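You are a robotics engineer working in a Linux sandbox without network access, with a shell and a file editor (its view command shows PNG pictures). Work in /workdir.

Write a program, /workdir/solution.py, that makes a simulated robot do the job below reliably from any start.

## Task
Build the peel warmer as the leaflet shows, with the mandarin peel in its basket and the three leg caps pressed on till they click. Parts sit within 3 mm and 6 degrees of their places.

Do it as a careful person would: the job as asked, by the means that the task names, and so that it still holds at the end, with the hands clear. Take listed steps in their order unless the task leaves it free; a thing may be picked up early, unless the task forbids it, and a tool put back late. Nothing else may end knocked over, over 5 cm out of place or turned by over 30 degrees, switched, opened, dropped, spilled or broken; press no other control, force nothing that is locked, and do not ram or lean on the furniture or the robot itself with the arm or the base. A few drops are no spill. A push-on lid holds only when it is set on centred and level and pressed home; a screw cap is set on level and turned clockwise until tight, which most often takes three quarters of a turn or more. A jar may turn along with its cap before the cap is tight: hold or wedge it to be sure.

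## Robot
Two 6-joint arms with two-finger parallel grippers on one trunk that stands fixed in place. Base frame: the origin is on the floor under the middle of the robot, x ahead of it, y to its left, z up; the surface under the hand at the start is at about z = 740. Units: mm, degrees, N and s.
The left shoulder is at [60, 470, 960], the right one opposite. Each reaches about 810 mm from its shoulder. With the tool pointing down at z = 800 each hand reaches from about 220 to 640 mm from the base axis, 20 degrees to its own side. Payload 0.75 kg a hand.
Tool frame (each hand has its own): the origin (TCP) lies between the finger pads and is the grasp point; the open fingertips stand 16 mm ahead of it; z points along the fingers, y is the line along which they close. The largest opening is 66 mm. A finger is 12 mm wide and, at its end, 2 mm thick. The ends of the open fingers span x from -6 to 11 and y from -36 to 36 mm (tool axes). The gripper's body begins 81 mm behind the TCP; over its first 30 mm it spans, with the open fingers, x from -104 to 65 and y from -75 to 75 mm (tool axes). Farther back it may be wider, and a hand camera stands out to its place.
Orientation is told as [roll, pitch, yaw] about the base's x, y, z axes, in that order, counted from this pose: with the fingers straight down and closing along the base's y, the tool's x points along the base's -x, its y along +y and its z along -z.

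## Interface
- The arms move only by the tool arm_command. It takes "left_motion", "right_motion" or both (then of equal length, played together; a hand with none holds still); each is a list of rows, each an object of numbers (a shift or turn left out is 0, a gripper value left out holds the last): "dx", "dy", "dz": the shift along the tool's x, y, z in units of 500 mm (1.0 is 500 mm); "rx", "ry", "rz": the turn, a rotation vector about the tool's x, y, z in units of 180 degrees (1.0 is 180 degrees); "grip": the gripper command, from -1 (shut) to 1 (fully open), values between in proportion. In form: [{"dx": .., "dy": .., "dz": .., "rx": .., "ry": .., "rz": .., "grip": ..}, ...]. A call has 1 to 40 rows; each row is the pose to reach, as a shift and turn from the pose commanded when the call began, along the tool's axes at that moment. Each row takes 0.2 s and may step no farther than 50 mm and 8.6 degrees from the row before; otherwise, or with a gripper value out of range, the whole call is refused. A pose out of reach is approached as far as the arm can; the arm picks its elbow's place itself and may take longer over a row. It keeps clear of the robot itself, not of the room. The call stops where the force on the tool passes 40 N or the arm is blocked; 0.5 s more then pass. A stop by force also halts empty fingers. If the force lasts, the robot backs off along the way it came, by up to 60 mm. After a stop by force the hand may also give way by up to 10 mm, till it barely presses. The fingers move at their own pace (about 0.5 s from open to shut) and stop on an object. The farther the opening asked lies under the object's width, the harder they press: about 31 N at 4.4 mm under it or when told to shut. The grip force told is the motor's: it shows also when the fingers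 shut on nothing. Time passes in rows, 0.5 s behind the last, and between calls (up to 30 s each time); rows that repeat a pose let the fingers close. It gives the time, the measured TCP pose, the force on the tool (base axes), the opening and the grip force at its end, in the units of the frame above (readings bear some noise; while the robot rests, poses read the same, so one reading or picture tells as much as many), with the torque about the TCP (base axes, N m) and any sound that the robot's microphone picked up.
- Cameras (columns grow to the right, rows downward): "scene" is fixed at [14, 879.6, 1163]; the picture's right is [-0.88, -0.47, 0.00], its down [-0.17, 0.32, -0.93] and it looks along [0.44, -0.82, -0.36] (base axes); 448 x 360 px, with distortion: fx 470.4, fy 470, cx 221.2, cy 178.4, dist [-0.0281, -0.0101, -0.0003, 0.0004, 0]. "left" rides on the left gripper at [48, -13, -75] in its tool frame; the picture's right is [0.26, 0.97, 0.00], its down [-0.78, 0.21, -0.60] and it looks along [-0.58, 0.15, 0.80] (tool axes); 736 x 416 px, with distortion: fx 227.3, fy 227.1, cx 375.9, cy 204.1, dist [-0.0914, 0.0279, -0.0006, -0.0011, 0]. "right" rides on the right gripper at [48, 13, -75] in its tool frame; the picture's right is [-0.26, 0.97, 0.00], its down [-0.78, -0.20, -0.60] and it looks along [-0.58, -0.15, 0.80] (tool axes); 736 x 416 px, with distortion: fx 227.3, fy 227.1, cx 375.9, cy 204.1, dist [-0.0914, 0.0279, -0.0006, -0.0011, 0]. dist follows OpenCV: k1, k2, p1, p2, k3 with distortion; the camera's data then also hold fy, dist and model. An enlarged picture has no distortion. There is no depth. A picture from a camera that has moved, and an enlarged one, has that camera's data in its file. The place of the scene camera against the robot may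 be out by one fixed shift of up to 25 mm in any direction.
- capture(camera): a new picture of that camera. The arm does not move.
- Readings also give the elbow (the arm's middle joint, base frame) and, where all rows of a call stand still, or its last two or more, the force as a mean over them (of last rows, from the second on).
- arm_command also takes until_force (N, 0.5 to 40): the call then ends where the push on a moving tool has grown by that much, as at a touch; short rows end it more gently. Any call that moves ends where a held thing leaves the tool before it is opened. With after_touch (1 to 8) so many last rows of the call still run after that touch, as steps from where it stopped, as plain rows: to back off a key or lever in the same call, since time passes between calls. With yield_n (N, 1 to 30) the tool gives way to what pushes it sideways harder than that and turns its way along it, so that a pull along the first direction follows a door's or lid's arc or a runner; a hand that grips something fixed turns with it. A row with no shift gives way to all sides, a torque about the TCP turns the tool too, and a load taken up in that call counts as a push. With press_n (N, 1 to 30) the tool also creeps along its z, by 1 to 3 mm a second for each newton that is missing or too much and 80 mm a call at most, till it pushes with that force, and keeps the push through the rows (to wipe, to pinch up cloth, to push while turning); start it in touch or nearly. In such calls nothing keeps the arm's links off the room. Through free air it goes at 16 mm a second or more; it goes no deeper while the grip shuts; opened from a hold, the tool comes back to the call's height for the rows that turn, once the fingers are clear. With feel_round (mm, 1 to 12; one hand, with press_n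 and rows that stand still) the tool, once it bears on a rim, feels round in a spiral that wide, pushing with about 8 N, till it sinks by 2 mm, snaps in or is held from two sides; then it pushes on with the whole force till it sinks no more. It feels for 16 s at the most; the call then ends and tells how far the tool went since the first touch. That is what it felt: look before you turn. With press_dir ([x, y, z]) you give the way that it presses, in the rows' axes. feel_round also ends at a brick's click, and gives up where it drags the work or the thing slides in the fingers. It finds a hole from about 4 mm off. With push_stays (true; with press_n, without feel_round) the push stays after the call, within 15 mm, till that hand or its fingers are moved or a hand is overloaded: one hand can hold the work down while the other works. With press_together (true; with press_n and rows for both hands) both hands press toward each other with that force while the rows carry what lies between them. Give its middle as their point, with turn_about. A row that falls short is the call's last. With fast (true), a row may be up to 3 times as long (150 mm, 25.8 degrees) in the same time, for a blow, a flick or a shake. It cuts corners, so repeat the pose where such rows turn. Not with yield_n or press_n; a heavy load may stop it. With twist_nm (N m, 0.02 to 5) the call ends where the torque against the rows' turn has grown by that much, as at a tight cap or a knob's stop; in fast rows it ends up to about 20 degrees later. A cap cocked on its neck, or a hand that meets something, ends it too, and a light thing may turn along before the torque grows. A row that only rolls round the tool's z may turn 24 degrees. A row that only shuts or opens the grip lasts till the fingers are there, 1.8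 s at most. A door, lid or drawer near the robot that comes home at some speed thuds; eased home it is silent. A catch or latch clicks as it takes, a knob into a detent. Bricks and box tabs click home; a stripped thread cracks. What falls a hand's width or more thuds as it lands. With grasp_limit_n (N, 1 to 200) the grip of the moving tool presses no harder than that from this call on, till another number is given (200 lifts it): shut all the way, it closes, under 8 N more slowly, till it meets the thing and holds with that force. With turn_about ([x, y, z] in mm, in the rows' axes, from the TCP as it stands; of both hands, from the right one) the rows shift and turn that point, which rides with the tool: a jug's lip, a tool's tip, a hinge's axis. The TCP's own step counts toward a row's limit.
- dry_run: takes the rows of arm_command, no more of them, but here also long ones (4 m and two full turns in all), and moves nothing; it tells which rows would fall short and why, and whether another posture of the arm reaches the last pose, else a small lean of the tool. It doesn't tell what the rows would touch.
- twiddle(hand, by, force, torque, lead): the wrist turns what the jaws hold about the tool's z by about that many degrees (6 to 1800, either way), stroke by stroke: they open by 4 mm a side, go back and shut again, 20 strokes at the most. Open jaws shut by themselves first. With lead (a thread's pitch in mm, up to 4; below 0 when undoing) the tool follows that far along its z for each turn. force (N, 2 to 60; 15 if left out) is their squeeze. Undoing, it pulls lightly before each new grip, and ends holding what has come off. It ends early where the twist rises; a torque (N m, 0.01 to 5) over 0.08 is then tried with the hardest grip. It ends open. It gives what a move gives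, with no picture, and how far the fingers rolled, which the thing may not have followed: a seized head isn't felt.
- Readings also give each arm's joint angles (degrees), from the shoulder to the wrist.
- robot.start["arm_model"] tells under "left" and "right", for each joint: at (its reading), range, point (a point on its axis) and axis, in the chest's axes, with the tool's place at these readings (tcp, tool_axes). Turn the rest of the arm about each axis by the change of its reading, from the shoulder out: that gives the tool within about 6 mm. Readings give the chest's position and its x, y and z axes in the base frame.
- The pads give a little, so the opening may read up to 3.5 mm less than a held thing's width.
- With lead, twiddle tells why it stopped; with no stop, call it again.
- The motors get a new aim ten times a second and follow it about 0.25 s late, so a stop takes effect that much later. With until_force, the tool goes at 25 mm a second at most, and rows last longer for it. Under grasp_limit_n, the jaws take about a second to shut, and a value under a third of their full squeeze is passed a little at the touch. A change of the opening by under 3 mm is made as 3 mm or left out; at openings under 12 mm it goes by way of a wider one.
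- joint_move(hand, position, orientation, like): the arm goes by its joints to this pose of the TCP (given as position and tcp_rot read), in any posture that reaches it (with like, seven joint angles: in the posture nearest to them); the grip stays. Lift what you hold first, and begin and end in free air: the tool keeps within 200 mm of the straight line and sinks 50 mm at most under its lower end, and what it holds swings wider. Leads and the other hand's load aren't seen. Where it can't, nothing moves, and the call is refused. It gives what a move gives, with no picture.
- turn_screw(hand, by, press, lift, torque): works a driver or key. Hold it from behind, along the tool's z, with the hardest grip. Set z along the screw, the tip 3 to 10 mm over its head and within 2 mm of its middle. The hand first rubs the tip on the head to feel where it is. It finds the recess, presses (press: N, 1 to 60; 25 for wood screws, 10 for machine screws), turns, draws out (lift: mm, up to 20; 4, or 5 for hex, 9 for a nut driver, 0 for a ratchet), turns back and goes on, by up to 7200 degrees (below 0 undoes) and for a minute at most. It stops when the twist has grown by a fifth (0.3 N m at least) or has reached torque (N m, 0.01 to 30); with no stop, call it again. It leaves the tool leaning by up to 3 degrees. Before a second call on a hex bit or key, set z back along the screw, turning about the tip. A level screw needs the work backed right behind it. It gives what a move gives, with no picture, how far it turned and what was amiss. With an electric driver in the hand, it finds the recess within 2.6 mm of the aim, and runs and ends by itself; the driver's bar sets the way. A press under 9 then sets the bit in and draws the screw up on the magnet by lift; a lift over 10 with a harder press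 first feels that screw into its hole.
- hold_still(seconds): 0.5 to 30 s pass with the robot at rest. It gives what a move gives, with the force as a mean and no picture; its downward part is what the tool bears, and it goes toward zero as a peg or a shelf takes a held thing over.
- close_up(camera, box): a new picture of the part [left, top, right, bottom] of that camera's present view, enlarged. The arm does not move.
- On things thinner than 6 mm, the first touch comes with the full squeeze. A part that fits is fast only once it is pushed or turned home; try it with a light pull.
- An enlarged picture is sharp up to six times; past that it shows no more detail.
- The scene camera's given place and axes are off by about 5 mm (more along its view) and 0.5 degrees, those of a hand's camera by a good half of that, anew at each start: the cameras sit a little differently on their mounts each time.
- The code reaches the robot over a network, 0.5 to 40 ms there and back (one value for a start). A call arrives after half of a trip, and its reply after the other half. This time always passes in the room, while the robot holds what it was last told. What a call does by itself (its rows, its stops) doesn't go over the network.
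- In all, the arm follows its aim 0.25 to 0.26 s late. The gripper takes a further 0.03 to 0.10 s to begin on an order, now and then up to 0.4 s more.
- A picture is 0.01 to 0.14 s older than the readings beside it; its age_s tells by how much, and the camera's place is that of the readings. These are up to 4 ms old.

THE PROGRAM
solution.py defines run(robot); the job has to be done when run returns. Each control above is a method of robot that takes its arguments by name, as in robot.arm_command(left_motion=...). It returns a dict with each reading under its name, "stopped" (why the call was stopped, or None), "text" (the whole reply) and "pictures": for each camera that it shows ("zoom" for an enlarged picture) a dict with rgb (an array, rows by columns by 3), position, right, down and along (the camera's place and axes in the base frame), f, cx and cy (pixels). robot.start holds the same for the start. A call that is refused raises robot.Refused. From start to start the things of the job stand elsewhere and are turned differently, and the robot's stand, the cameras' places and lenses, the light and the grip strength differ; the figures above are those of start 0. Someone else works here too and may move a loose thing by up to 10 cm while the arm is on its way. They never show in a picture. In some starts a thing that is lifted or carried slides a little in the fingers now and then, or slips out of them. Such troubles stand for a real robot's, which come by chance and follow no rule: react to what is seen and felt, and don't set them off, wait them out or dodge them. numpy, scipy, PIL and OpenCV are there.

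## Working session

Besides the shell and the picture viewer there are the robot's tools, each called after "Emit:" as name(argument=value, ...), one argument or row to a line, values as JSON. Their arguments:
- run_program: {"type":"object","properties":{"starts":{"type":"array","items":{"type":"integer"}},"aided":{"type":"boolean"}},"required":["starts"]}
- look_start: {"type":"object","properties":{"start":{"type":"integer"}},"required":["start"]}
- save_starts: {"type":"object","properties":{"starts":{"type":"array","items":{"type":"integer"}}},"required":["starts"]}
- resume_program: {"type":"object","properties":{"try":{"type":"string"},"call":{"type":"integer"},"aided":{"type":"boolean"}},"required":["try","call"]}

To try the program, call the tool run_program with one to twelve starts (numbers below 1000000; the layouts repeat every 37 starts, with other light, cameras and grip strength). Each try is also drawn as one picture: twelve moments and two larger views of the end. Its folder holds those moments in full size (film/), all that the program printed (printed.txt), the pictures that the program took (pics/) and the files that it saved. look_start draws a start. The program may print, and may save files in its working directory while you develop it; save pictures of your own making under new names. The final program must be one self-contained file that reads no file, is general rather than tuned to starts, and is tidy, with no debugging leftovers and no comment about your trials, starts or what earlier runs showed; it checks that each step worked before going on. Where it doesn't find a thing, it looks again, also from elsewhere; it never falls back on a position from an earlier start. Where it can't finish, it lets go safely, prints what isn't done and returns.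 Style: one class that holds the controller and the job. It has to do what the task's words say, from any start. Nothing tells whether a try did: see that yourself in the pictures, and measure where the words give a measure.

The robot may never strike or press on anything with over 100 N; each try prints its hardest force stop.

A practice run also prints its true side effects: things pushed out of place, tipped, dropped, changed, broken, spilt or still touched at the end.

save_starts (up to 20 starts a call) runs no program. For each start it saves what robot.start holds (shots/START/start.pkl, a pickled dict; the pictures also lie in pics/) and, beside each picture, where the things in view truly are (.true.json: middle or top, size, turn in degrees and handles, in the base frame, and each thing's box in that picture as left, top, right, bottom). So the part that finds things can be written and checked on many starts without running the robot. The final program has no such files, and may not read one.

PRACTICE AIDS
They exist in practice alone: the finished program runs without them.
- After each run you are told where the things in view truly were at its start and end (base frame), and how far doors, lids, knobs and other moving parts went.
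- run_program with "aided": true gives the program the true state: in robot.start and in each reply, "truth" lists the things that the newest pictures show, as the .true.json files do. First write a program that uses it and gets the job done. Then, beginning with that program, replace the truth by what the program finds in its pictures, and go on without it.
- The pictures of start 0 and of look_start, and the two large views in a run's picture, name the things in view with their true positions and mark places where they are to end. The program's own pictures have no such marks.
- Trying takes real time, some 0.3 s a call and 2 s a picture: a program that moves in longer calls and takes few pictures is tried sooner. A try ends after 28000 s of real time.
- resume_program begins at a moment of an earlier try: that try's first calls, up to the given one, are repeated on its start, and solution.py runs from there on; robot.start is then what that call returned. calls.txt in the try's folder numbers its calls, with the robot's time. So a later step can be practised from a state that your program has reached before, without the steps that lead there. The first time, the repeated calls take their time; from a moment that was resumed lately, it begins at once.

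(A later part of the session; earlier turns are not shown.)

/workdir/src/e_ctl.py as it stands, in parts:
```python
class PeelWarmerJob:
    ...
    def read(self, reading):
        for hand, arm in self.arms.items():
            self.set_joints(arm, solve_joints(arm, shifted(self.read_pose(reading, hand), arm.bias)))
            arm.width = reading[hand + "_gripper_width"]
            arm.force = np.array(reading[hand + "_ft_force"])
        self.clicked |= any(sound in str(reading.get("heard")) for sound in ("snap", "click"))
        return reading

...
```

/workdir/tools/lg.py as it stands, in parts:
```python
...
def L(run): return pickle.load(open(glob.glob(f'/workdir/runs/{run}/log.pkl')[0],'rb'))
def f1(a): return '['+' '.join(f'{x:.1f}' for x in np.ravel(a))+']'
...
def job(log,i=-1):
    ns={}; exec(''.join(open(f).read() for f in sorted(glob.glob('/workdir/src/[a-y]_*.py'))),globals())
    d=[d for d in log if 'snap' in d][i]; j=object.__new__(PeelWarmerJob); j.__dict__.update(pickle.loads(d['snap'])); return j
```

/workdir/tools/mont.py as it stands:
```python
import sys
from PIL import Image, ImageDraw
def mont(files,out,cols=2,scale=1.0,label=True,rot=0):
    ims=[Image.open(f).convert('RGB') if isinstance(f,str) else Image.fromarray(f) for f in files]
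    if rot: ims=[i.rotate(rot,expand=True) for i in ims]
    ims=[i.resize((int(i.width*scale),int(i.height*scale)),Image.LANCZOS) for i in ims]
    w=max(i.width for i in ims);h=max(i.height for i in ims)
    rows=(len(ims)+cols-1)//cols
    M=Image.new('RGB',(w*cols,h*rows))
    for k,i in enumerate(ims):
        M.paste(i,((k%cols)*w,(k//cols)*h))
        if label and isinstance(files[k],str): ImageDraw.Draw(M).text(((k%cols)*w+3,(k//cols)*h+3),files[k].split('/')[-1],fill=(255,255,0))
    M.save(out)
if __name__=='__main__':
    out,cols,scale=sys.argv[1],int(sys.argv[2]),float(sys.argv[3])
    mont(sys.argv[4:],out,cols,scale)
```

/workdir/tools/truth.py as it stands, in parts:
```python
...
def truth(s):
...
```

```bash
cd /workdir; cat src/b_vis.py src/c_tint.py
```

```text
WIDE_BLUR = (8, 5, 3, 2, 1.3, 1.0)


def shape(*lathes, clear=False):
    """A solid made of lathes: each is a list of axis places and a closed, anticlockwise
    (radius, height) outline. A third number in a corner weighs its edge in pictures."""
    faces, corners = [], []
    for places, outline in lathes:
        points = np.array([p[:2] for p in outline], float)
        ahead = np.roll(points, -1, axis=0)
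        normal = unit((ahead - points)[:, ::-1] * [1, -1])
        for place in places:
            for k, corner in enumerate(outline):
                if points[k, 0] > 0 or ahead[k, 0] > 0:
                    faces.append([*place, *points[k], *ahead[k], *normal[k]])
                if points[k, 0] > 0:
                    weight = corner[2] if len(corner) > 2 else 0.0
                    corners.append([*place, *points[k], *normal[k - 1], *normal[k], weight])
    faces = np.array(faces)
    radius = (np.hypot(faces[:, 0], faces[:, 1]) + faces[:, 2]).max()
    hull = [(x + r * np.cos(a), y + r * np.sin(a), z) for x, y, r, z, *_ in corners for a in np.arange(0, 6.2, 0.39)]
    return Record(faces=faces, corners=np.array(corners), hull=np.array(hull), skin=skin(faces), wire=None,
                  members=(), clear=clear, radius=radius, height=faces[:, 3].max())


def compound(members):
    """A solid made of other solids, each with its pose."""
    return Record(members=members, radius=members[0][0].radius, height=max(at[2, 3] + solid.height for solid, at in members))


def skin(faces, count=40):
    """Points spread evenly over the top and the sides of a solid."""
    ox, oy, r0, z0, r1, z1 = faces[faces[:, 7] > -0.5].T[:6]
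    area = np.r_[0, np.cumsum(np.hypot(r1 - r0, z1 - z0) * (r0 + r1))]
    share, k = np.modf(np.interp((np.arange(count) + 0.5) / count * area[-1], area, np.arange(len(area))))
    k, phi = k.astype(int), 2.4 * np.arange(count)
    r = r0[k] + share * (r1 - r0)[k]
    return np.c_[ox[k] + r * np.cos(phi), oy[k] + r * np.sin(phi), z0[k] + share * (z1 - z0)[k]]


def hidden_by_solid(solid, frame, points, eye):
    """Which points a solid hides from the eye: rays against the cones of its faces."""
    local = inverse(frame)
    points, eye = apply(local, points), apply(local, eye)
    length = np.linalg.norm(eye - points, axis=1)[:, None]
    ray = (eye - points) / length
    passing = np.linalg.norm(np.cross(ray, eye - EZ * solid.height / 2), axis=1) < np.hypot(solid.radius, solid.height / 2)
    points, length, ray = points[passing], length[passing], ray[passing]
    ox, oy, r0, z0, r1, z1 = solid.faces.T[:6]
    dr, dz = r1 - r0, z1 - z0
    x, y, z = points[:, :1] - ox, points[:, 1:2] - oy, points[:, 2:] - z0
    vx, vy, vz = ray[:, :1], ray[:, 1:2], ray[:, 2:]
    edge = r0 * dz + z * dr
    a = (vx * vx + vy * vy) * dz * dz - (vz * dr) ** 2 + 1e-12
    b = (x * vx + y * vy) * dz * dz - edge * vz * dr
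    c = (x * x + y * y) * dz * dz - edge * edge
    root = np.sqrt(np.maximum(b * b - a * c, 0))
    hidden = np.zeros(len(points), bool)
    for t in ((-b - root) / a, (-b + root) / a):
        u, w = np.hypot(x + t * vx, y + t * vy) - r0, z + t * vz
        along = (u * dr + w * dz) / (dr * dr + dz * dz)
        on_face = (np.abs(u * dz - w * dr) < 1e-3 * np.hypot(dr, dz)) & (along >= 0) & (along <= 1)
        hidden |= (on_face & (t > 0.8) & (t < length)).any(axis=1)
    passing[passing] = hidden
    return passing


def hidden_by_hull(planes, points, eye):
    """Which points a convex body (rows of n.x + d <= 0) hides from the eye."""
    start = points @ planes[:, :3].T + planes[:, 3]
    slope = (eye - points) @ planes[:, :3].T + 1e-12
    t = -start / slope
    enter = np.where(slope < 0, t, 0).max(axis=1)
    return np.maximum(enter, 0) < np.minimum(np.where(slope > 0, t, 1).min(axis=1), 1)


def outline(solid, frame, eye, spacing):
    """Points, tangents and weights along the edges that a solid shows to the eye,
    in the solid's frame. Nothing of a clear solid hides its own edges."""
    if solid.wire:
        return solid.wire
    local_eye = apply(inverse(frame), eye)
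    points, tangents, weights = [], [], []
    for ox, oy, r, z, ar, az, br, bz, crease in solid.corners:
        phi = np.linspace(0, 2 * np.pi, max(12, int(2 * np.pi * r / spacing)), endpoint=False)
        out = np.c_[np.cos(phi), np.sin(phi), 0 * phi]
        ring = out * r + [ox, oy, z]
        sight = local_eye - ring
        radial = (sight * out).sum(axis=1)
        first, second = ar * radial + az * sight[:, 2] > 0, br * radial + bz * sight[:, 2] > 0
        convex = ar * bz - az * br > 0
        weight = np.where(first != second, float(convex), crease * (first | solid.clear))
        points.append(ring)
        tangents.append(np.c_[-out[:, 1], out[:, 0], 0 * phi])
        weights.append(weight)
    for ox, oy, r0, z0, r1, z1, nr, nz in solid.faces[solid.faces[:, 6] > 0.05]:
        x, y, z = local_eye - [ox, oy, z0]
        cosine = (r0 - nz * z / nr) / max(np.hypot(x, y), 1e-6)
        count = int(round(np.hypot(r1 - r0, z1 - z0) / spacing))
        if abs(cosine) < 1 and count:
            for phi in np.arctan2(y, x) + np.arccos(cosine) * np.array([-1, 1]):
                out = np.array([np.cos(phi), np.sin(phi), 0])
                step = out * (r1 - r0) + EZ * (z1 - z0)
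                points.append(out * r0 + [ox, oy, z0] + (np.arange(count)[:, None] + 0.5) / count * step)
                tangents.append(np.tile(unit(step), (count, 1)))
                weights.append(np.ones(count))
    points, tangents, weights = (np.concatenate(x) for x in (points, tangents, weights))
    keep = weights > 0
    if not solid.clear:
        keep[keep] = ~hidden_by_solid(solid, np.eye(4), points[keep], local_eye)
    return points[keep], tangents[keep], weights[keep]


def project(view, points):
    """Pixels and depths of points in a view."""
    local = (np.asarray(points, float) - view.frame[:3, 3]) @ view.frame[:3, :3]
    depth = np.maximum(local[..., 2:], 1.0)
    return local[..., :2] / depth * view.f + view.centre, local[..., 2]


def inside(view, pixels, margin=3):
    size = np.array(view.rgb.shape[1::-1])
    return ((pixels > margin) & (pixels < size - 1 - margin)).all(axis=-1)


def visible_edges(view, solid, frame, spacing, others=()):
    """The outline of a solid, less what lies outside the view or behind other things."""
    if solid.members:
        members = [Record(solid=member, at=at, frame=frame @ at) for member, at in solid.members]
        edges = []
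        for member in members:
            points, tangents, weights = visible_edges(view, member.solid, member.frame, spacing,
                                                      [*others, *(m for m in members if m is not member)])
            edges.append((apply(member.at, points), tangents @ member.at[:3, :3].T, weights))
        return [np.concatenate(column) for column in zip(*edges)]
    eye = view.frame[:3, 3]
    points, tangents, weights = outline(solid, frame, eye, spacing)
    world = apply(frame, points)
    pixels, depth = project(view, world)
    keep = inside(view, pixels) & (depth > 20)
    for planes in view.fingers:
        keep &= ~hidden_by_hull(planes, world, eye)
    for other in others:
        if keep.any() and not other.solid.clear:
            keep[keep] = ~hidden_by_solid(other.solid, other.frame, world[keep], eye)
    return points[keep], tangents[keep], weights[keep]


def sample(image, pixels):
    pixels = pixels.astype(np.float32)
    return cv2.remap(image, pixels[..., 0], pixels[..., 1], cv2.INTER_LINEAR, borderMode=cv2.BORDER_REPLICATE)


def edge_normals(view, world, tangents):
    pixels = project(view, world)[0]
    along = unit(project(view, world + 0.1 * tangents)[0] - pixels)
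    return pixels, along[:, ::-1] * [1, -1]


def edge_peaks(view, pixels, normals, reach):
    """Offsets and strengths (0 to 1) of the colour steps on each point's normal."""
    offsets = np.arange(-reach - 2, reach + 3.0)
    line = pixels[:, None] + offsets[:, None] * normals[:, None]
    along = (normals[:, ::-1] * [1, -1])[:, None]
    strips = [sample(view.smooth, line + k * along) for k in (-2, -1, 0, 1, 2)]
    profile = np.mean(strips, axis=0)
    step = np.linalg.norm(profile[:, 2:] - profile[:, :-2], axis=2)
    sideways = np.linalg.norm(strips[3] + strips[4] - strips[0] - strips[1], axis=2)[:, 2:-2] / 3
    before, here, after = step[:, :-2], step[:, 1:-1], step[:, 2:]
    noise = view.noise * (profile[:, 2:-2].mean(axis=2) + 25)
    peak = (here > before) & (here >= after) & (here > 0.5 * noise)
    exact = offsets[2:-2] + 0.5 * (before - after) / np.minimum(before - 2 * here + after, -1e-9) * peak
    return exact, peak * here ** 2 / (here ** 2 + noise ** 2 + 9 * sideways ** 2)


def twist_rows(view, world, origin, normals):
    """How far each point's picture moves along its normal with a twist about the origin."""
    pixels, depth = project(view, world)
    rays = (pixels - view.centre) / view.f
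    pull = np.c_[normals, -(normals * rays).sum(axis=1)] @ view.frame[:3, :3].T * (view.f / depth)[:, None]
    return np.c_[pull, np.cross(world - origin, pull)]


def refine(views, solid, frame, slack, others=(), blur=(5, 3, 2, 1.3, 1.0)):
    """Fit a solid's pose to the edges in some views. Slack holds the spread (mm, degrees) that the
    starting pose is trusted to. Gives the pose, the share of edges found and the fit's information."""
    start, prior = frame, np.diag(1 / np.repeat([slack[0], np.radians(slack[1])], 3) ** 2)
    found, information, count = 0.0, prior, 0
    for sigma in blur:
        tracks = []
        for view in views:
            scale = view.f / np.linalg.norm(frame[:3, 3] - view.frame[:3, 3])
            points, tangents, weights = visible_edges(view, solid, frame, 5 / scale, others)
            if len(points) > 12:
                pixels, normals = edge_normals(view, apply(frame, points), tangents @ frame[:3, :3].T)
                tracks.append((view, points, weights, pixels, normals,
                               *edge_peaks(view, pixels, normals, int(2.5 * sigma + 2))))
        if not tracks:
            return Record(frame=start, found=0.0, information=prior, count=0)
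        for _ in range(4):
            information, gradient, hits, count = prior.copy(), prior @ twist_to(frame, start), 0.0, 0.0
            for view, points, weights, pixels, normals, offsets, strength in tracks:
                world = apply(frame, points)
                gaps = offsets - ((project(view, world)[0] - pixels) * normals).sum(axis=1)[:, None]
                match = strength * np.exp(-0.5 * (gaps / sigma) ** 2)
                total = match.sum(axis=1)
                trust = weights * total / (total + 0.25)
                rows = twist_rows(view, world, frame[:3, 3], normals)
                information += rows.T @ (rows * trust[:, None]) / (4 * sigma) ** 2
                gradient += rows.T @ (trust * (match * gaps).sum(axis=1) / (total + 1e-9)) / (4 * sigma) ** 2
                hits += weights @ match.max(axis=1)
                count += weights.sum()
            frame = nudged(frame, np.linalg.solve(information, gradient))
            found = hits / count
    return Record(frame=frame, found=found, information=information, count=count)


def make_view(picture, frame, fingers=()):
    """A picture without distortion, ready for edge search."""
    rgb = np.ascontiguousarray(picture["rgb"])
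    if "dist" in picture:
        lens = np.array([[picture["f"], 0, picture["cx"]], [0, picture["fy"], picture["cy"]], [0, 0, 1]])
        plain = lens.copy()
        plain[1, 1] = picture["f"]
        rgb = cv2.undistort(rgb, lens, np.asarray(picture["dist"]), None, plain)
    smooth = cv2.GaussianBlur(rgb.astype(np.float32), (0, 0), 0.8)
    tone = np.log(smooth + 25)
    grain = np.median(np.linalg.norm(tone[::4, 2::4] - tone[::4, :-2:4], axis=2))
    return Record(rgb=rgb, smooth=smooth, tone=tone, noise=max(0.025, 2.0 * grain), frame=frame, f=picture["f"],
                  centre=np.array([picture["cx"], picture["cy"]]), fingers=fingers)


def zoom_box(picture, camera, point, radius):
    """The part of a camera's wide picture that holds a ball."""
    centre = apply(inverse(camera), point)
    side = unit(np.cross(centre, EY))
    ring = [centre + radius * turn(unit(centre) * a) @ side for a in np.arange(12) * np.pi / 6]
    lens = np.array([[picture["f"], 0, picture["cx"]], [0, picture["fy"], picture["cy"]], [0, 0, 1]])
    pixels = cv2.projectPoints(np.array(ring), np.zeros(3), np.zeros(3), lens, np.asarray(picture["dist"]))[0][:, 0]
    size = np.array(picture["rgb"].shape[1::-1], float)
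    half = size / 2 * np.clip((np.ptp(pixels, axis=0) / size).max(), 1 / 6, 1)
    middle = np.clip((pixels.min(axis=0) + pixels.max(axis=0)) / 2, half, size - half)
    return [int(round(x)) for x in np.r_[middle - half, middle + half]]


def edge_maps(view, shrink, spread):
    """For eight directions, how well an edge with that normal lies near each pixel of a shrunk view."""
    tone = cv2.GaussianBlur(view.tone, (0, 0), 0.4 * shrink) if shrink > 1 else view.tone
    gx, gy = (cv2.Sobel(tone, cv2.CV_32F, *d, scale=0.25 * max(1, 0.6 * shrink)) for d in ((1, 0), (0, 1)))
    size = (tone.shape[1] // shrink, tone.shape[0] // shrink)
    xx, xy, yy = (cv2.resize(m.sum(axis=2)[:size[1] * shrink, :size[0] * shrink], size, interpolation=cv2.INTER_AREA)
                  for m in (gx * gx, gx * gy, gy * gy))
    power = xx + yy + 1e-9
    maps = []
    for phi in np.arange(8) * np.pi / 8:
        across = (xx * np.cos(phi) ** 2 + 2 * xy * np.cos(phi) * np.sin(phi) + yy * np.sin(phi) ** 2) / power
        match = (across ** 6 * power / (power + (2 * view.noise) ** 2)).astype(np.float32)
        maps.append(cv2.GaussianBlur(match, (0, 0), spread))
    maps = np.array(maps)
    return maps - 0.7 * maps.mean(axis=0)


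def search(view, solid, frames, reach, others=(), keep=4):
    """Slide each trial pose across the view by up to reach (mm) and give the best few places."""
    eye = view.frame[:3, 3]
    distance = np.linalg.norm(frames[0][:3, 3] - eye)
    shrink = int(np.clip(round(view.f / distance * solid.radius / 45), 1, 4))
    maps = edge_maps(view, shrink, 1.0)
    cell = shrink * distance / view.f
    half = int(reach / cell) + 1
    padded = np.pad(maps, ((0, 0), (half, half), (half, half)))
    results = []
    for frame in frames:
        points, tangents, weights = visible_edges(view, solid, frame, 3 * cell, others)
        if len(points) < 12:
            continue
        pixels, normals = edge_normals(view, apply(frame, points), tangents @ frame[:3, :3].T)
        bins = np.round(np.arctan2(normals[:, 1], normals[:, 0]) * 8 / np.pi).astype(int) % 8
        cells = np.minimum(((pixels + 0.5) / shrink).astype(int), np.array(maps.shape[:0:-1]) - 1)
        score = np.zeros((2 * half + 1, 2 * half + 1), np.float32)
        for (u, v), k, weight in zip(cells, bins, weights):
            score += weight * padded[k, v:v + 2 * half + 1, u:u + 2 * half + 1]
        v, u = np.unravel_index(score.argmax(), score.shape)
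        middle = apply(frame, EZ * solid.height / 2)
        pixel = project(view, middle)[0] + shrink * np.array([u - half, v - half])
        ray = view.frame[:3, :3] @ np.r_[(pixel - view.centre) / view.f, 1]
        results.append((score.max() / (weights.sum() + 10), shifted(frame, eye + ray * project(view, middle)[1] - middle)))
    return [frame for _, frame in sorted(results, key=lambda r: -r[0])[:keep]]

# Warmth, greenness and lightness against the table's wood (logarithmic): the mean, then the spread.
MATERIALS = {
    "wood": ((-0.02, 0.0, -0.05), (0.12, 0.03, 0.3)),
    "board": ((-1.05, -0.05, -0.25), (0.11, 0.03, 0.35)),
    "teal": ((-1.0, 0.2, -0.1), (0.2, 0.08, 0.35)),
    "white": ((-0.45, -0.03, 0.55), (0.1, 0.03, 0.2)),
    "grey": ((-0.55, -0.05, 0.0), (0.22, 0.04, 0.25)),
    "black": ((-0.55, -0.05, -0.7), (0.17, 0.035, 0.28)),
    "brass": ((0.2, 0.2, -0.6), (0.6, 0.14, 0.3)),
    "copper": ((0.6, -0.1, -0.25), (0.45, 0.06, 0.45)),
    "orange": ((1.2, 0.2, -0.2), (0.5, 0.22, 0.25)),
    "red": ((0.35, -0.42, -0.45), (0.25, 0.1, 0.25)),
}


def in_the_clear(view, points):
    """The pixels of some points, and which of them lie in the view clear of the shut gripper."""
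    pixels, depth = project(view, points)
    ray = (pixels - view.centre) / view.f
    return pixels, inside(view, pixels) & (depth > 50) & (ray[..., 1] < 0.3 * ray[..., 0] ** 2 - 0.27)


def well_seen(camera, points):
    """Which points on the table a hand's camera would show well, with some room round them."""
    local = apply(inverse(camera), points)
    x, y = local[..., :2].T / np.maximum(local[..., 2], 1)
    near = np.linalg.norm(local, axis=-1) < 1.4 * (camera[2, 3] - points[..., 2])
    return near & (np.abs(x) < 1.2) & (y > -0.75) & (y < 0.3 * x ** 2 - 0.36)


def wood_colour(view, table_points):
    pixels, seen = in_the_clear(view, table_points)
    colours = sample(view.smooth, pixels[seen][None, ::7])[0]
    warm = colours[:, 0] > 1.3 * colours[:, 2]
    return np.median(colours[warm], axis=0) if warm.sum() > 30 else None


def material_maps(view, wood):
    """For each material, how likely each pixel shows it."""
    red, green, blue = cv2.split(np.log(view.smooth / wood.astype(np.float32) + 0.1))
    traits = red - blue, green - (red + blue) / 2, (red + green + blue) / 3
    odds = {name: np.exp(-0.5 * sum(((t - m) / s) ** 2 for t, m, s in zip(traits, mean, spread))) / spread[0] / spread[1]
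            for name, (mean, spread) in MATERIALS.items()}
    total = sum(odds.values()) + 1e-3
    return {name: chance / total for name, chance in odds.items()}


def table_mask(floor):
    """The table's part of a picture: the hull round its largest stretches of wood and board."""
    count, labels, stats, _ = cv2.connectedComponentsWithStats(cv2.dilate((floor > 0.6).astype(np.uint8), np.ones((7, 7))))
    mask = np.zeros(floor.shape, np.float32)
    if count > 1:
        cv2.fillConvexPoly(mask, cv2.convexHull(cv2.findNonZero(np.uint8(labels == 1 + stats[1:, 4].argmax()))), 1)
    return mask


def relief_of(ground):
    """The ground's height everywhere: a board's within each board's rectangle, and wherever no bare table is near."""
    raised = np.uint8(distance_transform_edt(ground != 0) * CELL > 25)
    boards = cv2.morphologyEx(np.uint8(ground == BOARD), cv2.MORPH_OPEN, np.ones((5, 5)))
    for contour in cv2.findContours(boards, cv2.RETR_EXTERNAL, cv2.CHAIN_APPROX_SIMPLE)[0]:
        cv2.fillConvexPoly(raised, np.int32(np.round(cv2.boxPoints(cv2.minAreaRect(contour)))), 1)
    return np.where(np.isnan(ground), BOARD * cv2.dilate(raised, np.ones((3, 3))), ground)


def silhouette(view, thing):
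    """The pixels that a thing covers."""
    mask = np.zeros(view.rgb.shape[:2], np.uint8)
    pixels, depth = project(view, apply(thing.frame, thing.solid.hull))
    if depth.min() > 20:
        cv2.fillConvexPoly(mask, cv2.convexHull(np.round(pixels).astype(np.int32)), 1)
    return cv2.dilate(mask, np.ones((5, 5))) > 0


def coverage(view, chances, points):
    """The mean chance over each row of points, and the share of them that is in view."""
    pixels, seen = in_the_clear(view, points)
    return (sample(chances, pixels) * seen).sum(axis=1) / np.maximum(seen.sum(axis=1), 1), seen.mean(axis=1)


def likeness(view, chances, free, solid, rotation, places):
    """How much a solid, with free table round it, seems to have its middle at each place."""
    body = (solid.skin - EZ * solid.height / 2) @ rotation.T
    share, seen = coverage(view, chances, places[:, None] + body)
    phi = np.arange(16) * np.pi / 8
    around = (np.hypot(body[:, 0], body[:, 1]).max() + 12) * np.c_[np.cos(phi), np.sin(phi), 0 * phi]
    around[:, 2] = body[:, 2].min()
    return share * coverage(view, free, places[:, None] + around)[0] ** 2 * (seen > 0.85)


def rim_likeness(view, solid, places):
    """How much the bright rim of a clear tube seems to stand over each place for its middle."""
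    lines = cv2.dilate(cv2.morphologyEx(view.tone.mean(axis=2), cv2.MORPH_TOPHAT, np.ones((7, 7))), np.ones((3, 3)))
    phi = np.arange(24) * np.pi / 12
    tops, circle = places[:, None] + EZ * solid.height / 2, np.c_[np.cos(phi), np.sin(phi), 0 * phi]
    on, within, beyond = (sample(lines, project(view, tops + circle * (solid.radius + d))[0]) for d in (-1.5, -10, 7))
    return np.clip(20 * (on - np.maximum(within, beyond)), -1, 1).mean(axis=1)


def best_places(places, scores, apart):
    """The three best of some places, each with its score, that lie well apart."""
    best = []
    while len(best) < 3 and scores.max(initial=0) > 0:
        best.append((scores.max(), places[scores.argmax()]))
        scores = scores * (np.linalg.norm(places - best[-1][1], axis=1) > apart)
    return best


def attitudes(kind, fallen=False):
    """The ways in which a part may rest, in groups, each with how far off (degrees) it may be:
    upright, aslant on an edge, on its side, upside down."""
    spins = [about_z(a) for a in (range(0, 120, 12) if kind in ("base", "ring") else [0])]

    def tipped(degrees, count):
        return [turn(about_z(a) @ EY * np.radians(degrees)) @ spin for a in np.arange(count) * 360 / count for spin in spins]

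    if len(spins) > 1:
        return [(spins, 5)] + fallen * [(tipped(12, 5), 8)]
    aslant = [(tipped(12, 6) + tipped(25, 8), 6)] if fallen or kind not in ("leg", "cap") else []
    over = [(tipped(90, 18), 4), (tipped(180, 1), 1)] if fallen or kind == "cap" else []
    return [(spins, 2 if aslant else 0.5)] + aslant + over


def middle_of(thing):
    return apply(thing.frame, EZ * thing.solid.height / 2)


def tilt_of(frame):
    return angle(frame[:3, 2], EZ)


def cap_end_agrees(view, frame):
    """Whether the end of a cap that faces the view is dark if it is the hollow one, and light if it is the top."""
    solid = SHAPES["cap"]
    facing = unit(view.frame[:3, 3] - frame[:3, 3]) @ frame[:3, 2]
    end = np.array([(0, 0, 0), (2, 0, 0), (-2, 0, 0), (0, 2, 0), (0, -2, 0)]) + EZ * solid.height * (facing > 0)
    end, body = (sample(view.smooth, project(view, apply(frame, p))[0][None])[0, :, 0] for p in (end, solid.skin))
    return abs(facing) < 0.45 or (end.mean() < 0.65 * np.percentile(body, 70)) == (facing < 0)


def recognise(view, kind, middle, reach, others=(), fallen=False, depths=(1,)):
    """The best fit of a part, at rest in any way, with its middle seen near a point."""
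    solid, eye, fits = SHAPES[kind], view.frame[:3, 3], []
    for rotations, slack in attitudes(kind, fallen):
        trials = [pose(eye + (middle - eye) * depth - rotation[:, 2] * solid.height / 2, rotation)
                  for rotation in rotations for depth in depths]
        for trial in search(view, solid, trials, reach, others, keep=3):
            fit = refine([view], solid, trial, (6, slack), others, WIDE_BLUR)
            fit.merit = fit.found * fit.count ** 0.3 * (0.7 if kind == "cap" and not cap_end_agrees(view, fit.frame) else 1)
            fits.append(fit)
    return max(fits, key=lambda fit: fit.merit, default=None)
```

```bash
cd /workdir; cat src/d_kin.py; cat tools/dev.py; cat tools/truth.py; cat scratch/s1.py; ls runs | tail -30
```

```text
BOARD = 8.0
PAD = 11.0
CELL = 2.0
GRID = np.stack(np.meshgrid(np.arange(200, 800, CELL), np.arange(-800, 800, CELL), [0], indexing="ij"), -1)[:, :, 0]
FOUND = 0.4
SEARCH_AREA = GRID[20:250:10, 85:-85:10].reshape(-1, 3)
SEARCH_PATTERN = ((0, 0), (0, 0), (1.3, 0.8), (-1.3, 0.8), (0, -1.5), (0, 2.7), (-2.3, -1.4), (2.3, -1.4))
ROLLERS = ("holder", "tealight", "cap")
HANDS = ("left", "right")
CAMERA_PLACES = {"left": (48.25, -12.8, -74.6), "right": (48.25, 12.8, -74.6)}
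TOOL_DOWN = np.diag([-1.0, 1.0, -1.0])
JOINT_LOW = np.radians([-150, -60, 8, -168, 8, -168])
JOINT_HIGH = np.radians([150, 78, 150, 168, 120, 168])
TRIM_SPREAD = np.r_[[3.0] * 6, 0.1, 0.15, 0.4, 0.4, [3.5] * 3, [0.4] * 3]
STIFFNESS = 1000 * np.degrees([3.0, 4.5, 4.0, 2.0, 2.0, 2.0])
REVERSAL_ERROR = np.array([[0.4, 1.6, 1.3, 0.25, 0.25, 0.0], [0.4, 0.0, 1.3, 0.25, 0.25, 0.0]])
SIGHTING_SPREAD = np.r_[[0.3] * 3, np.radians([0.12] * 3)]


def about_y(radians):
    return turn(EY * radians)


def leaning(azimuth, lean):
    """Tool axes with the fingers leaning toward an azimuth, the camera behind them."""
    return about_z(azimuth) @ about_y(-np.radians(lean)) @ TOOL_DOWN


def bearing(arm, point):
    return np.degrees(np.arctan2(point[1] - arm.shoulder[1], point[0] - arm.shoulder[0]))


def chain(arm, q):
    """The tool's pose at some joint angles, with each joint's axis and a point on it."""
    waist = turn(EZ * q[0])
    upper, fore = waist @ about_y(q[1]), waist @ about_y(q[1] + q[2])
    rolled = fore @ turn(EZ * q[3])
    hand = rolled @ about_y(q[4]) @ turn(EZ * q[5])
    elbow = arm.shoulder + arm.links[0] * upper[:, 2]
    wrist = elbow + arm.links[1] * fore[:, 2]
    axes = np.array([EZ, waist[:, 1], waist[:, 1], fore[:, 2], rolled[:, 1], hand[:, 2]])
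    points = np.array([arm.shoulder, arm.shoulder, elbow, wrist, wrist, wrist])
    return pose(wrist + arm.links[2] * hand[:, 2], hand), axes, points


def forward(arm, q):
    return chain(arm, q)[0]


def jacobian(arm, q, point):
    """The twist of the hand about a point, for each joint's turn."""
    _, axes, points = chain(arm, q)
    return np.vstack([np.cross(axes, point - points).T, axes.T])


def solve_joints(arm, frame):
    """Joint angles for a tool pose, with the elbow up and the wrist bent down."""
    upper, fore, tool = arm.links
    x, y, z = frame[:3, 3] - tool * frame[:3, 2] - arm.shoulder
    bend = np.arccos(np.clip((x * x + y * y + z * z - upper ** 2 - fore ** 2) / (2 * upper * fore), -1, 1))
    waist = np.arctan2(y, x)
    shoulder = np.arctan2(np.hypot(x, y), z) - np.arctan2(fore * np.sin(bend), upper + fore * np.cos(bend))
    rest = (turn(EZ * waist) @ about_y(shoulder + bend)).T @ frame[:3, :3]
    return np.array([waist, shoulder, bend, np.arctan2(rest[1, 2], rest[0, 2]),
                     np.arccos(np.clip(rest[2, 2], -1, 1)), np.arctan2(rest[2, 1], -rest[2, 0])])


def weight_torques(arm, q):
    """About how hard (N m) the links' weight turns each joint."""
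    tool, axes, points = chain(arm, q)
    centres = np.array([(points[1] + points[2]) / 2, (points[2] + points[3]) / 2, tool[:3, 3] - 110 * tool[:3, 2]])
    carried = np.array([[1, 1, 1], [0, 1, 1], [0, 0, 1], [0, 0, 1]])
    levers = carried @ centres - carried.sum(axis=1)[:, None] * points[1:5]
    return np.r_[0, 0.009 * (axes[1:5, 1] * levers[:, 0] - axes[1:5, 0] * levers[:, 1]), 0]


def joint_errors(arm, q, trim):
    """How far the links stand from the motors' readings: an offset, and a sag under their weight."""
    return np.radians(trim[:6] + np.r_[0, trim[6:10], 0] * weight_torques(arm, q))


def lag(arm, q):
    """How far friction and weight keep the aims from the joints, going backward and going forward."""
    load = weight_torques(arm, q)[1]
    return np.radians([[-0.07, -0.19 - 0.21 * load, -0.95, -0.16, -0.2, -0.17],
                       [0.07, 0.05 - 0.05 * load, -0.05, 0.16, 0.2, 0.17]])


def camera_mount(arm, trim):
    return arm.mount @ pose(trim[10:13], turn(np.radians(trim[13:16])))


def camera_at(arm, q, trim):
    return forward(arm, q + joint_errors(arm, q, trim)) @ camera_mount(arm, trim)


def tool_at(arm, q):
    """Where the fingers truly are at these readings."""
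    return camera_at(arm, q, arm.trim) @ inverse(arm.eye)


def joints_for(arm, tool):
    """The readings at which the fingers truly have this pose."""
    links = solve_joints(arm, tool @ arm.eye @ inverse(camera_mount(arm, arm.trim)))
    return links - joint_errors(arm, links - np.radians(arm.trim[:6]), arm.trim)


def strain(q):
    """How awkward a posture is; infinite past the joints' ends."""
    if (q < JOINT_LOW).any() or (q > JOINT_HIGH).any():
        return np.inf
    _, _, elbow, roll, pitch, spin = np.abs(np.degrees(q))
    return (max(0, 45 - elbow) / 12) ** 2 + (max(0, 30 - pitch) / 8) ** 2 + (max(0, elbow - 125) / 12) ** 2 \
        + (roll / 90) ** 2 + (max(0, spin - 120) / 25) ** 2 + (max(0, pitch - 105) / 8) ** 2


def fine_step(arm, tool, point, slack=1.0):
    """The joints' step toward a tool pose, judged at a point of the tool. A joint that would have to turn back
    through its play stays still if the others can make up for it. Slack is how little the height matters."""
    now = tool_at(arm, arm.q)
    weights = np.array([1, 1, 1 / slack, 55, 55, 55])
    error = weights * np.r_[apply(tool, point) - apply(now, point), twist_to(now, tool)[3:]]
    rows = weights[:, None] * jacobian(arm, arm.q, apply(now, point))
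    best = (np.inf, None)
    for free in product((True, False), repeat=5):
        free, step = np.array(free + (True,)), np.zeros(6)
        step[free] = np.linalg.lstsq(rows[:, free], error, rcond=1e-3)[0]
        cost = ((rows @ step - error) ** 2).sum() + (np.where(step < 0, *REVERSAL_ERROR)[step * arm.way < 0] ** 2).sum()
        best = min(best, (cost, step), key=lambda option: option[0])
    return best[1]


def grasp(kind, lean, side, azimuth, lying=False):
    """The tool's pose in a part's frame: across the part, or on its wall at one side."""
    radius, height = PARTS[kind].hold
    if lying and kind != "leg":
        height = min(height, 0.4 * SHAPES[kind].height)
    return pose(rotation=about_z(azimuth)) @ pose([0, side * radius, height], leaning(0, lean)) @ pose(-PAD * EZ)


def backed(tool, distance):
    return tool @ pose(-distance * EZ)
import sys,pickle,time,glob,os
sys.path.insert(0,'/workdir/tools')
from mont import mont
for f in ('a_geom','b_vis','c_shapes','c_tint','d_grip','d_kin'):
    if os.path.exists(f'/workdir/src/{f}.py'): exec(open(f'/workdir/src/{f}.py').read())
np.set_printoptions(precision=2,suppress=True,linewidth=200)
def camframe(p):
    return pose(p['position'],Rotation.from_matrix(np.array([p['right'],p['down'],p['along']]).T).as_matrix())
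def draw(view,items,scale=1,others=()):
    im=cv2.resize(view.rgb,None,fx=scale,fy=scale,interpolation=cv2.INTER_CUBIC)
    for it in items:
        s,T=it[:2]; col=it[2] if len(it)>2 else (0,255,0)
        sc=view.f/np.linalg.norm(T[:3,3]-view.frame[:3,3])
        P,_,w=visible_edges(view,s,T,5/sc/scale,others)
        for (u,v),k in zip((project(view,apply(T,P))[0]+.5)*scale-.5,w):
            cv2.circle(im,(int(u*16),int(v*16)),10,col if k==1 else (255,255,0),-1,cv2.LINE_AA,4)
    return im
def hough(fits,places,rr,zz,step=0.1,nphi=72,power=1.0):
    R,Z=np.meshgrid(np.arange(*rr,step),np.arange(*zz,step)[::-1]); acc=np.zeros(R.shape); cnt=np.zeros(R.shape)+1e-9
    for v,T in fits:
        gx,gy=(cv2.Sobel(v.tone,cv2.CV_32F,*d,scale=.25) for d in((1,0),(0,1)))
        G=np.dstack([(gx*gx).sum(2),(gx*gy).sum(2),(gy*gy).sum(2)])
        for ox,oy in places:
            for ph in np.linspace(0,2*np.pi,nphi,endpoint=False)+np.random.rand():
                o=np.array([np.cos(ph),np.sin(ph),0]); P=apply(T,R[...,None]*o+Z[...,None]*EZ+[ox,oy,0])
                px=project(v,P)[0]; t=T[:3,:3]@np.array([-o[1],o[0],0])
                a=unit(project(v,P[::10,::10].reshape(-1,3).mean(0)+.1*t)[0]-project(v,P[::10,::10].reshape(-1,3).mean(0))[0]); n=np.array([a[1],-a[0]])
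                g=sample(G,px); s=g[...,0]*n[0]**2+2*g[...,1]*n[0]*n[1]+g[...,2]*n[1]**2; tot=g[...,0]+g[...,2]+1e-9
                m=inside(v,px); s=np.maximum(s,0); acc+=m*(s/tot)**3*np.minimum(np.sqrt(s),.25)**power; cnt+=m
    return acc/cnt,rr,zz,step
def hshow(H,zoom=2,prof=None):
    A,rr,zz,step=H; A=(A-A.min())/(np.percentile(A,99.9)-A.min()); im=cv2.applyColorMap((np.clip(A,0,1)**.8*255).astype(np.uint8),cv2.COLORMAP_INFERNO)[...,::-1]
    im=np.ascontiguousarray(cv2.resize(im,None,fx=zoom,fy=zoom)); k=zoom/step; X=lambda r:int((r-rr[0])*k+zoom/2); Y=lambda z:int((zz[1]-step-z)*k+zoom/2)
    for r in range(int(np.ceil(rr[0])),int(rr[1])+1):
        cv2.line(im,(X(r),0),(X(r),8 if r%5 else 16),(255,255,255),1)
        if r%5==0: cv2.putText(im,str(r),(X(r)+2,26),0,.4,(255,255,255),1)
    for z in range(int(np.ceil(zz[0])),int(zz[1])+1):
        cv2.line(im,(0,Y(z)),(8 if z%5 else 16,Y(z)),(255,255,255),1)
        if z%5==0: cv2.putText(im,str(z),(18,Y(z)+4),0,.4,(255,255,255),1)
    if prof is not None: cv2.polylines(im,[np.array([(X(p[0]),Y(p[1])) for p in prof])],True,(0,255,0),1)
    return im
def hpeaks(H,n=8):
    from scipy.ndimage import maximum_filter
    A,rr,zz,step=H; m=(A==maximum_filter(A,int(.7/step)|1)); i,j=np.nonzero(m); o=np.argsort(-A[i,j])[:n]
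    return [(round(rr[0]+j[k]*step,1),round(zz[1]-step-i[k]*step,1),int(100*A[i[k],j[k]]/A.max())) for k in o]
def fitgeom(make,x0,data,sig=None,iters=4,clear=False,others=lambda T:(),blur=(2,1.3,1)):
    """jointly refine outline numbers x and the poses in data=[(view,T)]"""
    x=np.array(x0,float); data=[list(d) for d in data]; n=len(x); sig=np.full(n,1.0) if sig is None else np.array(sig,float)
    from scipy.spatial import cKDTree
    for it in range(iters):
        S=make(x); H=np.diag(1/sig**2); g=(np.array(x0)-x)/sig**2; fs=[]
        SS=[make(x+0.05*np.eye(n)[k]) for k in range(n)]
        for d in data:
            v=d[0]; r=refine([v],S,d[1],(10,10),others(d[1]),blur=blur); T=d[1]=r.frame; fs.append(r.found)
            sc=v.f/np.linalg.norm(T[:3,3]-v.frame[:3,3]); P,t,w=visible_edges(v,S,T,5/sc,others(T)); W=apply(T,P)
            px,nr=edge_normals(v,W,t@T[:3,:3].T); off,st=edge_peaks(v,px,nr,7); s=2.0 if it<iters/2 else 1.2
            m=st*np.exp(-.5*(off/s)**2); tot=m.sum(1); tr=w*tot/(tot+.25)/(4*s)**2; gap=(m*off).sum(1)/(tot+1e-9)
            A=twist_rows(v,W,T[:3,3],nr); B=np.zeros((len(P),n))
            P0,t0,_=outline(S,T,v.frame[:3,3],5/sc)
            for k in range(n):
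                Pk,tk,_=outline(SS[k],T,v.frame[:3,3],5/sc); dd,j=cKDTree(Pk).query(P,k=1)
                Q=Pk[j]+tk[j]*((P-Pk[j])*tk[j]).sum(1)[:,None]
                rad=np.linalg.norm(Q-P,axis=1)
                e=((project(v,apply(T,Q))[0]-px)*nr).sum(1)/0.05
                B[:,k]=np.where((np.abs(e)<2.5*sc)&(rad<.6),e,0)
            AA=A.T@(A*tr[:,None])+np.diag([1e-2]*3+[10]*3); AB=A.T@(B*tr[:,None]); Ai=np.linalg.inv(AA)
            H+=B.T@(B*tr[:,None])-AB.T@Ai@AB; g+=B.T@(tr*gap)-AB.T@Ai@(A.T@(tr*gap))
        x+=np.clip(np.linalg.solve(H,g)*1.3,-.6,.6)
    print('found',np.round(fs,2)); print('x',x); print('sd',np.sqrt(np.diag(np.linalg.inv(H))))
    return x,data

def load(run): return pickle.load(open(glob.glob(f'/workdir/runs/{run}*/log.pkl')[0],'rb'))
def vw(d,cam=None):
    p=dict(list(d['pictures'].values())[0])
    if p['rgb'].ndim<3: p['rgb']=cv2.imdecode(p['rgb'],1)[...,::-1]
    v=make_view(p,d.get('cam',camframe(p)) if cam is None else cam); v.d=d; return v
def line(im,v,P,col=(0,255,0),s=1):
    p=(project(v,np.array(P,float))[0]+.5)*s-.5
    cv2.polylines(im,[np.round(p*16).astype(np.int32)],False,col,1,cv2.LINE_AA,4)
def rect(v,T,U,V,ur,vr,px=4,grid=10,o=(0,0,0),gam=.6):
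    """rectify onto plane through o spanned by U,V in frame T; V grows upward"""
    u,w=np.meshgrid(np.arange(*ur,1/px),np.arange(*vr,1/px)[::-1])
    P=apply(T,u[...,None]*U+w[...,None]*V+o); p=project(v,P)[0].astype(np.float32)
    im=cv2.remap(v.rgb,p[...,0],p[...,1],cv2.INTER_CUBIC); im=np.ascontiguousarray((255*(im/255)**gam).astype(np.uint8)); ov=im.copy()
    for a in range(int(np.ceil(ur[0]/grid))*grid,int(ur[1])+1,grid):
        x=int(round((a-ur[0])*px)); cv2.line(ov,(x,0),(x,9999),(255,0,0) if a==0 else (0,255,255),1)
    for a in range(int(np.ceil(vr[0]/grid))*grid,int(vr[1])+1,grid):
        y=int(round((vr[1]-a)*px-1)); cv2.line(ov,(0,y),(9999,y),(255,0,0) if a==0 else (0,255,255),1)
    im=cv2.addWeighted(im,.7,ov,.3,0)
    for a in range(int(np.ceil(ur[0]/grid/2))*grid*2,int(ur[1])+1,grid*2): cv2.putText(im,str(a),(int((a-ur[0])*px)-8,10),0,.36,(255,255,0),1)
    for a in range(int(np.ceil(vr[0]/grid))*grid,int(vr[1])+1,grid): cv2.putText(im,str(a),(0,int((vr[1]-a)*px)+3),0,.36,(255,255,0),1)
    return im
def fitprof(expr,vals,data,clear=False,iters=5,sig=.7,**k):
    names=list(vals); make=lambda x:eval('shape('+expr+')',globals(),dict(zip(names,x)))
    import io,contextlib
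    with contextlib.redirect_stdout(io.StringIO()) as f: x,data=fitgeom(make,list(vals.values()),data,sig=[sig]*len(names),iters=iters,clear=clear,**k)
    o=f.getvalue().split('\n'); print(o[0],' '.join(f'{n}={a:.2f}' for n,a in zip(names,x))); print('   ',o[2])
    print('    pose dev',np.array([twist_to(data[0][1],T)[:3] for v,T in data]).std(0),[round(angle(T[:3,2],EZ),1) for v,T in data],'z',np.mean([T[2,3] for v,T in data]).round(2))
    return make(x),data
def plot(series,w=700,h=260,title=''):
    im=np.full((h,w,3),255,np.uint8); X=np.concatenate([s[0] for s in series]); Y=np.concatenate([s[1] for s in series])
    x0,x1,y0,y1=X.min(),X.max(),Y.min(),Y.max(); cols=[(200,0,0),(0,130,0),(0,0,220),(200,120,0),(150,0,150),(0,150,150)]
    for k,(x,y) in enumerate(series):
        p=np.c_[30+(np.array(x)-x0)/(x1-x0+1e-9)*(w-40),h-15-(np.array(y)-y0)/(y1-y0+1e-9)*(h-30)].astype(np.int32)
        cv2.polylines(im,[p],False,cols[k%6],1,cv2.LINE_AA)
        for q in p: cv2.circle(im,tuple(map(int,q)),2,cols[k%6],-1)
    cv2.putText(im,f'{title} x {x0:.2f}..{x1:.2f} y {y0:.2f}..{y1:.2f}',(5,12),0,.45,(0,0,0),1); return im
import json,pickle
def truth(s):
    T=[];seen=set()
    for c in ['scene','left','right']:
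        for t in json.load(open(f'/workdir/shots/{s}/pics/000_{c}.true.json'))['things']:
            k=(t['name'],tuple(t['centre']))
            if k in seen: continue
            seen.add(k); T.append(t)
    return T
exec(open('/workdir/tools/lg.py').read())
log=L('027_start7'); j=job(log,0)
t=[t for t in j.parts if t.kind=='cap' and t.frame[0,3]<300][0]
print(f1(t.frame[:3,3]),f1(t.frame[:3,2]),j.table,[(x,j.ground_at(np.array([[x,-66,0.]]))) for x in (240,260,276,290)])
for a in j.arms.values():
    P=j.picks(a,t); print(a.hand,[(o.lean,o.azimuth,round(o.cost,1)) for o in P][:6])
a=j.arms['right']
for az in (0,180):
  for lean in (-120,-90,-60,60,90,120):
    tool=t.frame@grasp('cap',lean,0,az,True)
    if tool[2,2]<-.4: print(az,lean,np.degrees(joints_for(a,tool)).round(),j.gaps(tool,32)[:3].round(1))
g=np.where(np.isnan(j.ground),j.relief*6,np.where(j.ground>0,255,120)).astype(np.uint8)[::-1,::-1]
log=L('027_start23')
idx=[i for i,d in enumerate(log) if d['tag']=='peel' and ('track' in d or 'rec' in d) and d['stack'][0] in('pick','inspect') and 'find' not in d['stack']]
for i in idx[:12]: show(log,None,i,i)
k=[i for i,d in enumerate(log) if 'peel_is_in' in d['stack'] and d['call']=='close_up'][0]
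show(log,None,k-9,k)
mont([np.dstack([g]*3)[:,100:630],cv2.resize(over(log[k],all=True),(530,300))],'/workdir/scratch/o.png',2)
017_start9
018_start9
019_start22
019_start9
020_start22
021_start22
022_start22
022_start9
023_start1
023_start22
023_start3
023_start9
024_start17
024_start2
024_start23
024_start29
024_start5
024_start7
025_start2
025_start23
025_start29
025_start7
026_start17
026_start23
026_start29
026_start7
027_start23
027_start29
027_start30
027_start7
```

```bash
cd /workdir; cat > scratch/s1.py <<'E'
exec(open('/workdir/tools/lg.py').read())
log=L('027_start7'); 
print(open('runs/027_start7/printed.txt').read())
for i in (0,1,-1):
    j=job(log,i)
    print(i,[(t.kind,None if t.frame is None else (f1(t.frame[:3,3]),f1(t.frame[:3,2])),t.home is not None) for t in j.parts if t.kind=='cap'], j.table, j.base.frame[:3,3])
E
python3 scratch/s1.py; python3 - <<'E'
exec(open('/workdir/tools/truth.py').read())
for s in (7,23):
  for t in truth(s): print(s,t['name'],t['centre'],t.get('size'))
E
```

```text
leg cap: there is no way to take it
leg cap: there is no way to take it
leg cap: there is no way to take it
leg cap: there is no way to take it
leg cap: there is no way to take it
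leg cap: there is no way to take it
leg cap: there is no way to take it
leg cap: there is no way to take it
leg cap: there is no way to take it
FAILED the leg cap could not be fitted
cpu 67

0 [('cap', ('[387.7 -329.8 749.6]', '[0.0 -0.0 1.0]'), False), ('cap', ('[329.1 -392.1 749.2]', '[-0.2 1.0 0.0]'), False), ('cap', None, False)] 744.0108594890653 [445.05  74.54 744.41]
1 [('cap', ('[387.7 -329.8 749.6]', '[0.0 -0.0 1.0]'), False), ('cap', ('[329.3 -391.9 748.4]', '[-0.2 1.0 0.0]'), False), ('cap', None, False)] 744.0108594890653 [445.05  74.54 744.41]
-1 [('cap', ('[387.7 -329.8 749.6]', '[0.0 -0.0 1.0]'), False), ('cap', ('[329.2 -392.1 748.6]', '[-0.2 1.0 0.0]'), False), ('cap', None, False)] 744.0108594890653 [445.05  74.54 744.41]
7 peel warmer base [448.0, 71.0, 755.0] [160.0, 160.0, 30.0]
7 tealight holder [355.0, 208.0, 754.0] [48.0, 47.0, 12.0]
7 tealight [303.0, 282.0, 756.0] [38.0, 38.0, 16.0]
7 glass chimney [280.0, 418.0, 772.0] [58.0, 58.0, 52.0]
7 brass leg [415.0, 215.0, 807.0] [15.0, 15.0, 119.0]
7 brass leg [480.0, 215.0, 807.0] [15.0, 15.0, 119.0]
7 brass leg [545.0, 215.0, 807.0] [15.0, 15.0, 119.0]
7 pot ring [489.0, 375.0, 759.0] [129.0, 126.0, 8.0]
7 copper pot [517.0, -97.0, 776.0] [100.0, 98.0, 56.0]
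7 steeping basket [518.0, -305.0, 772.0] [86.0, 86.0, 49.0]
7 mandarin peel [368.0, -255.0, 758.0] [36.0, 36.0, 20.0]
7 copper lid [413.0, -168.0, 764.0] [79.0, 79.0, 33.0]
7 leg cap [329.0, -387.0, 749.0] [18.0, 18.0, 18.0]
7 leg cap [389.0, -334.0, 757.0] [18.0, 18.0, 18.0]
7 leg cap [276.0, -66.0, 749.0] [18.0, 18.0, 18.0]
7 peel warmer parts board [441.0, -188.0, 744.0] [310.0, 290.0, 8.0]
23 peel warmer base [588.0, -37.0, 755.0] [160.0, 160.0, 30.0]
23 tealight holder [452.0, 110.0, 754.0] [48.0, 47.0, 12.0]
23 tealight [396.0, 208.0, 756.0] [38.0, 38.0, 16.0]
23 glass chimney [404.0, 323.0, 774.0] [58.0, 58.0, 52.0]
23 brass leg [515.0, 115.0, 807.0] [15.0, 15.0, 119.0]
23 brass leg [580.0, 115.0, 807.0] [15.0, 15.0, 119.0]
23 brass leg [645.0, 115.0, 807.0] [15.0, 15.0, 119.0]
23 pot ring [589.0, 275.0, 759.0] [129.0, 126.0, 8.0]
23 copper pot [610.0, -208.0, 776.0] [100.0, 98.0, 56.0]
23 steeping basket [611.0, -315.0, 772.0] [86.0, 86.0, 49.0]
23 mandarin peel [528.0, -186.0, 758.0] [36.0, 36.0, 20.0]
23 copper lid [383.0, -256.0, 763.0] [79.0, 79.0, 33.0]
23 leg cap [510.0, -368.0, 757.0] [18.0, 18.0, 18.0]
23 leg cap [410.0, -128.0, 749.0] [18.0, 18.0, 18.0]
23 leg cap [467.0, -454.0, 757.0] [18.0, 18.0, 18.0]
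23 peel warmer parts board [535.0, -300.0, 744.0] [310.0, 290.0, 8.0]
```

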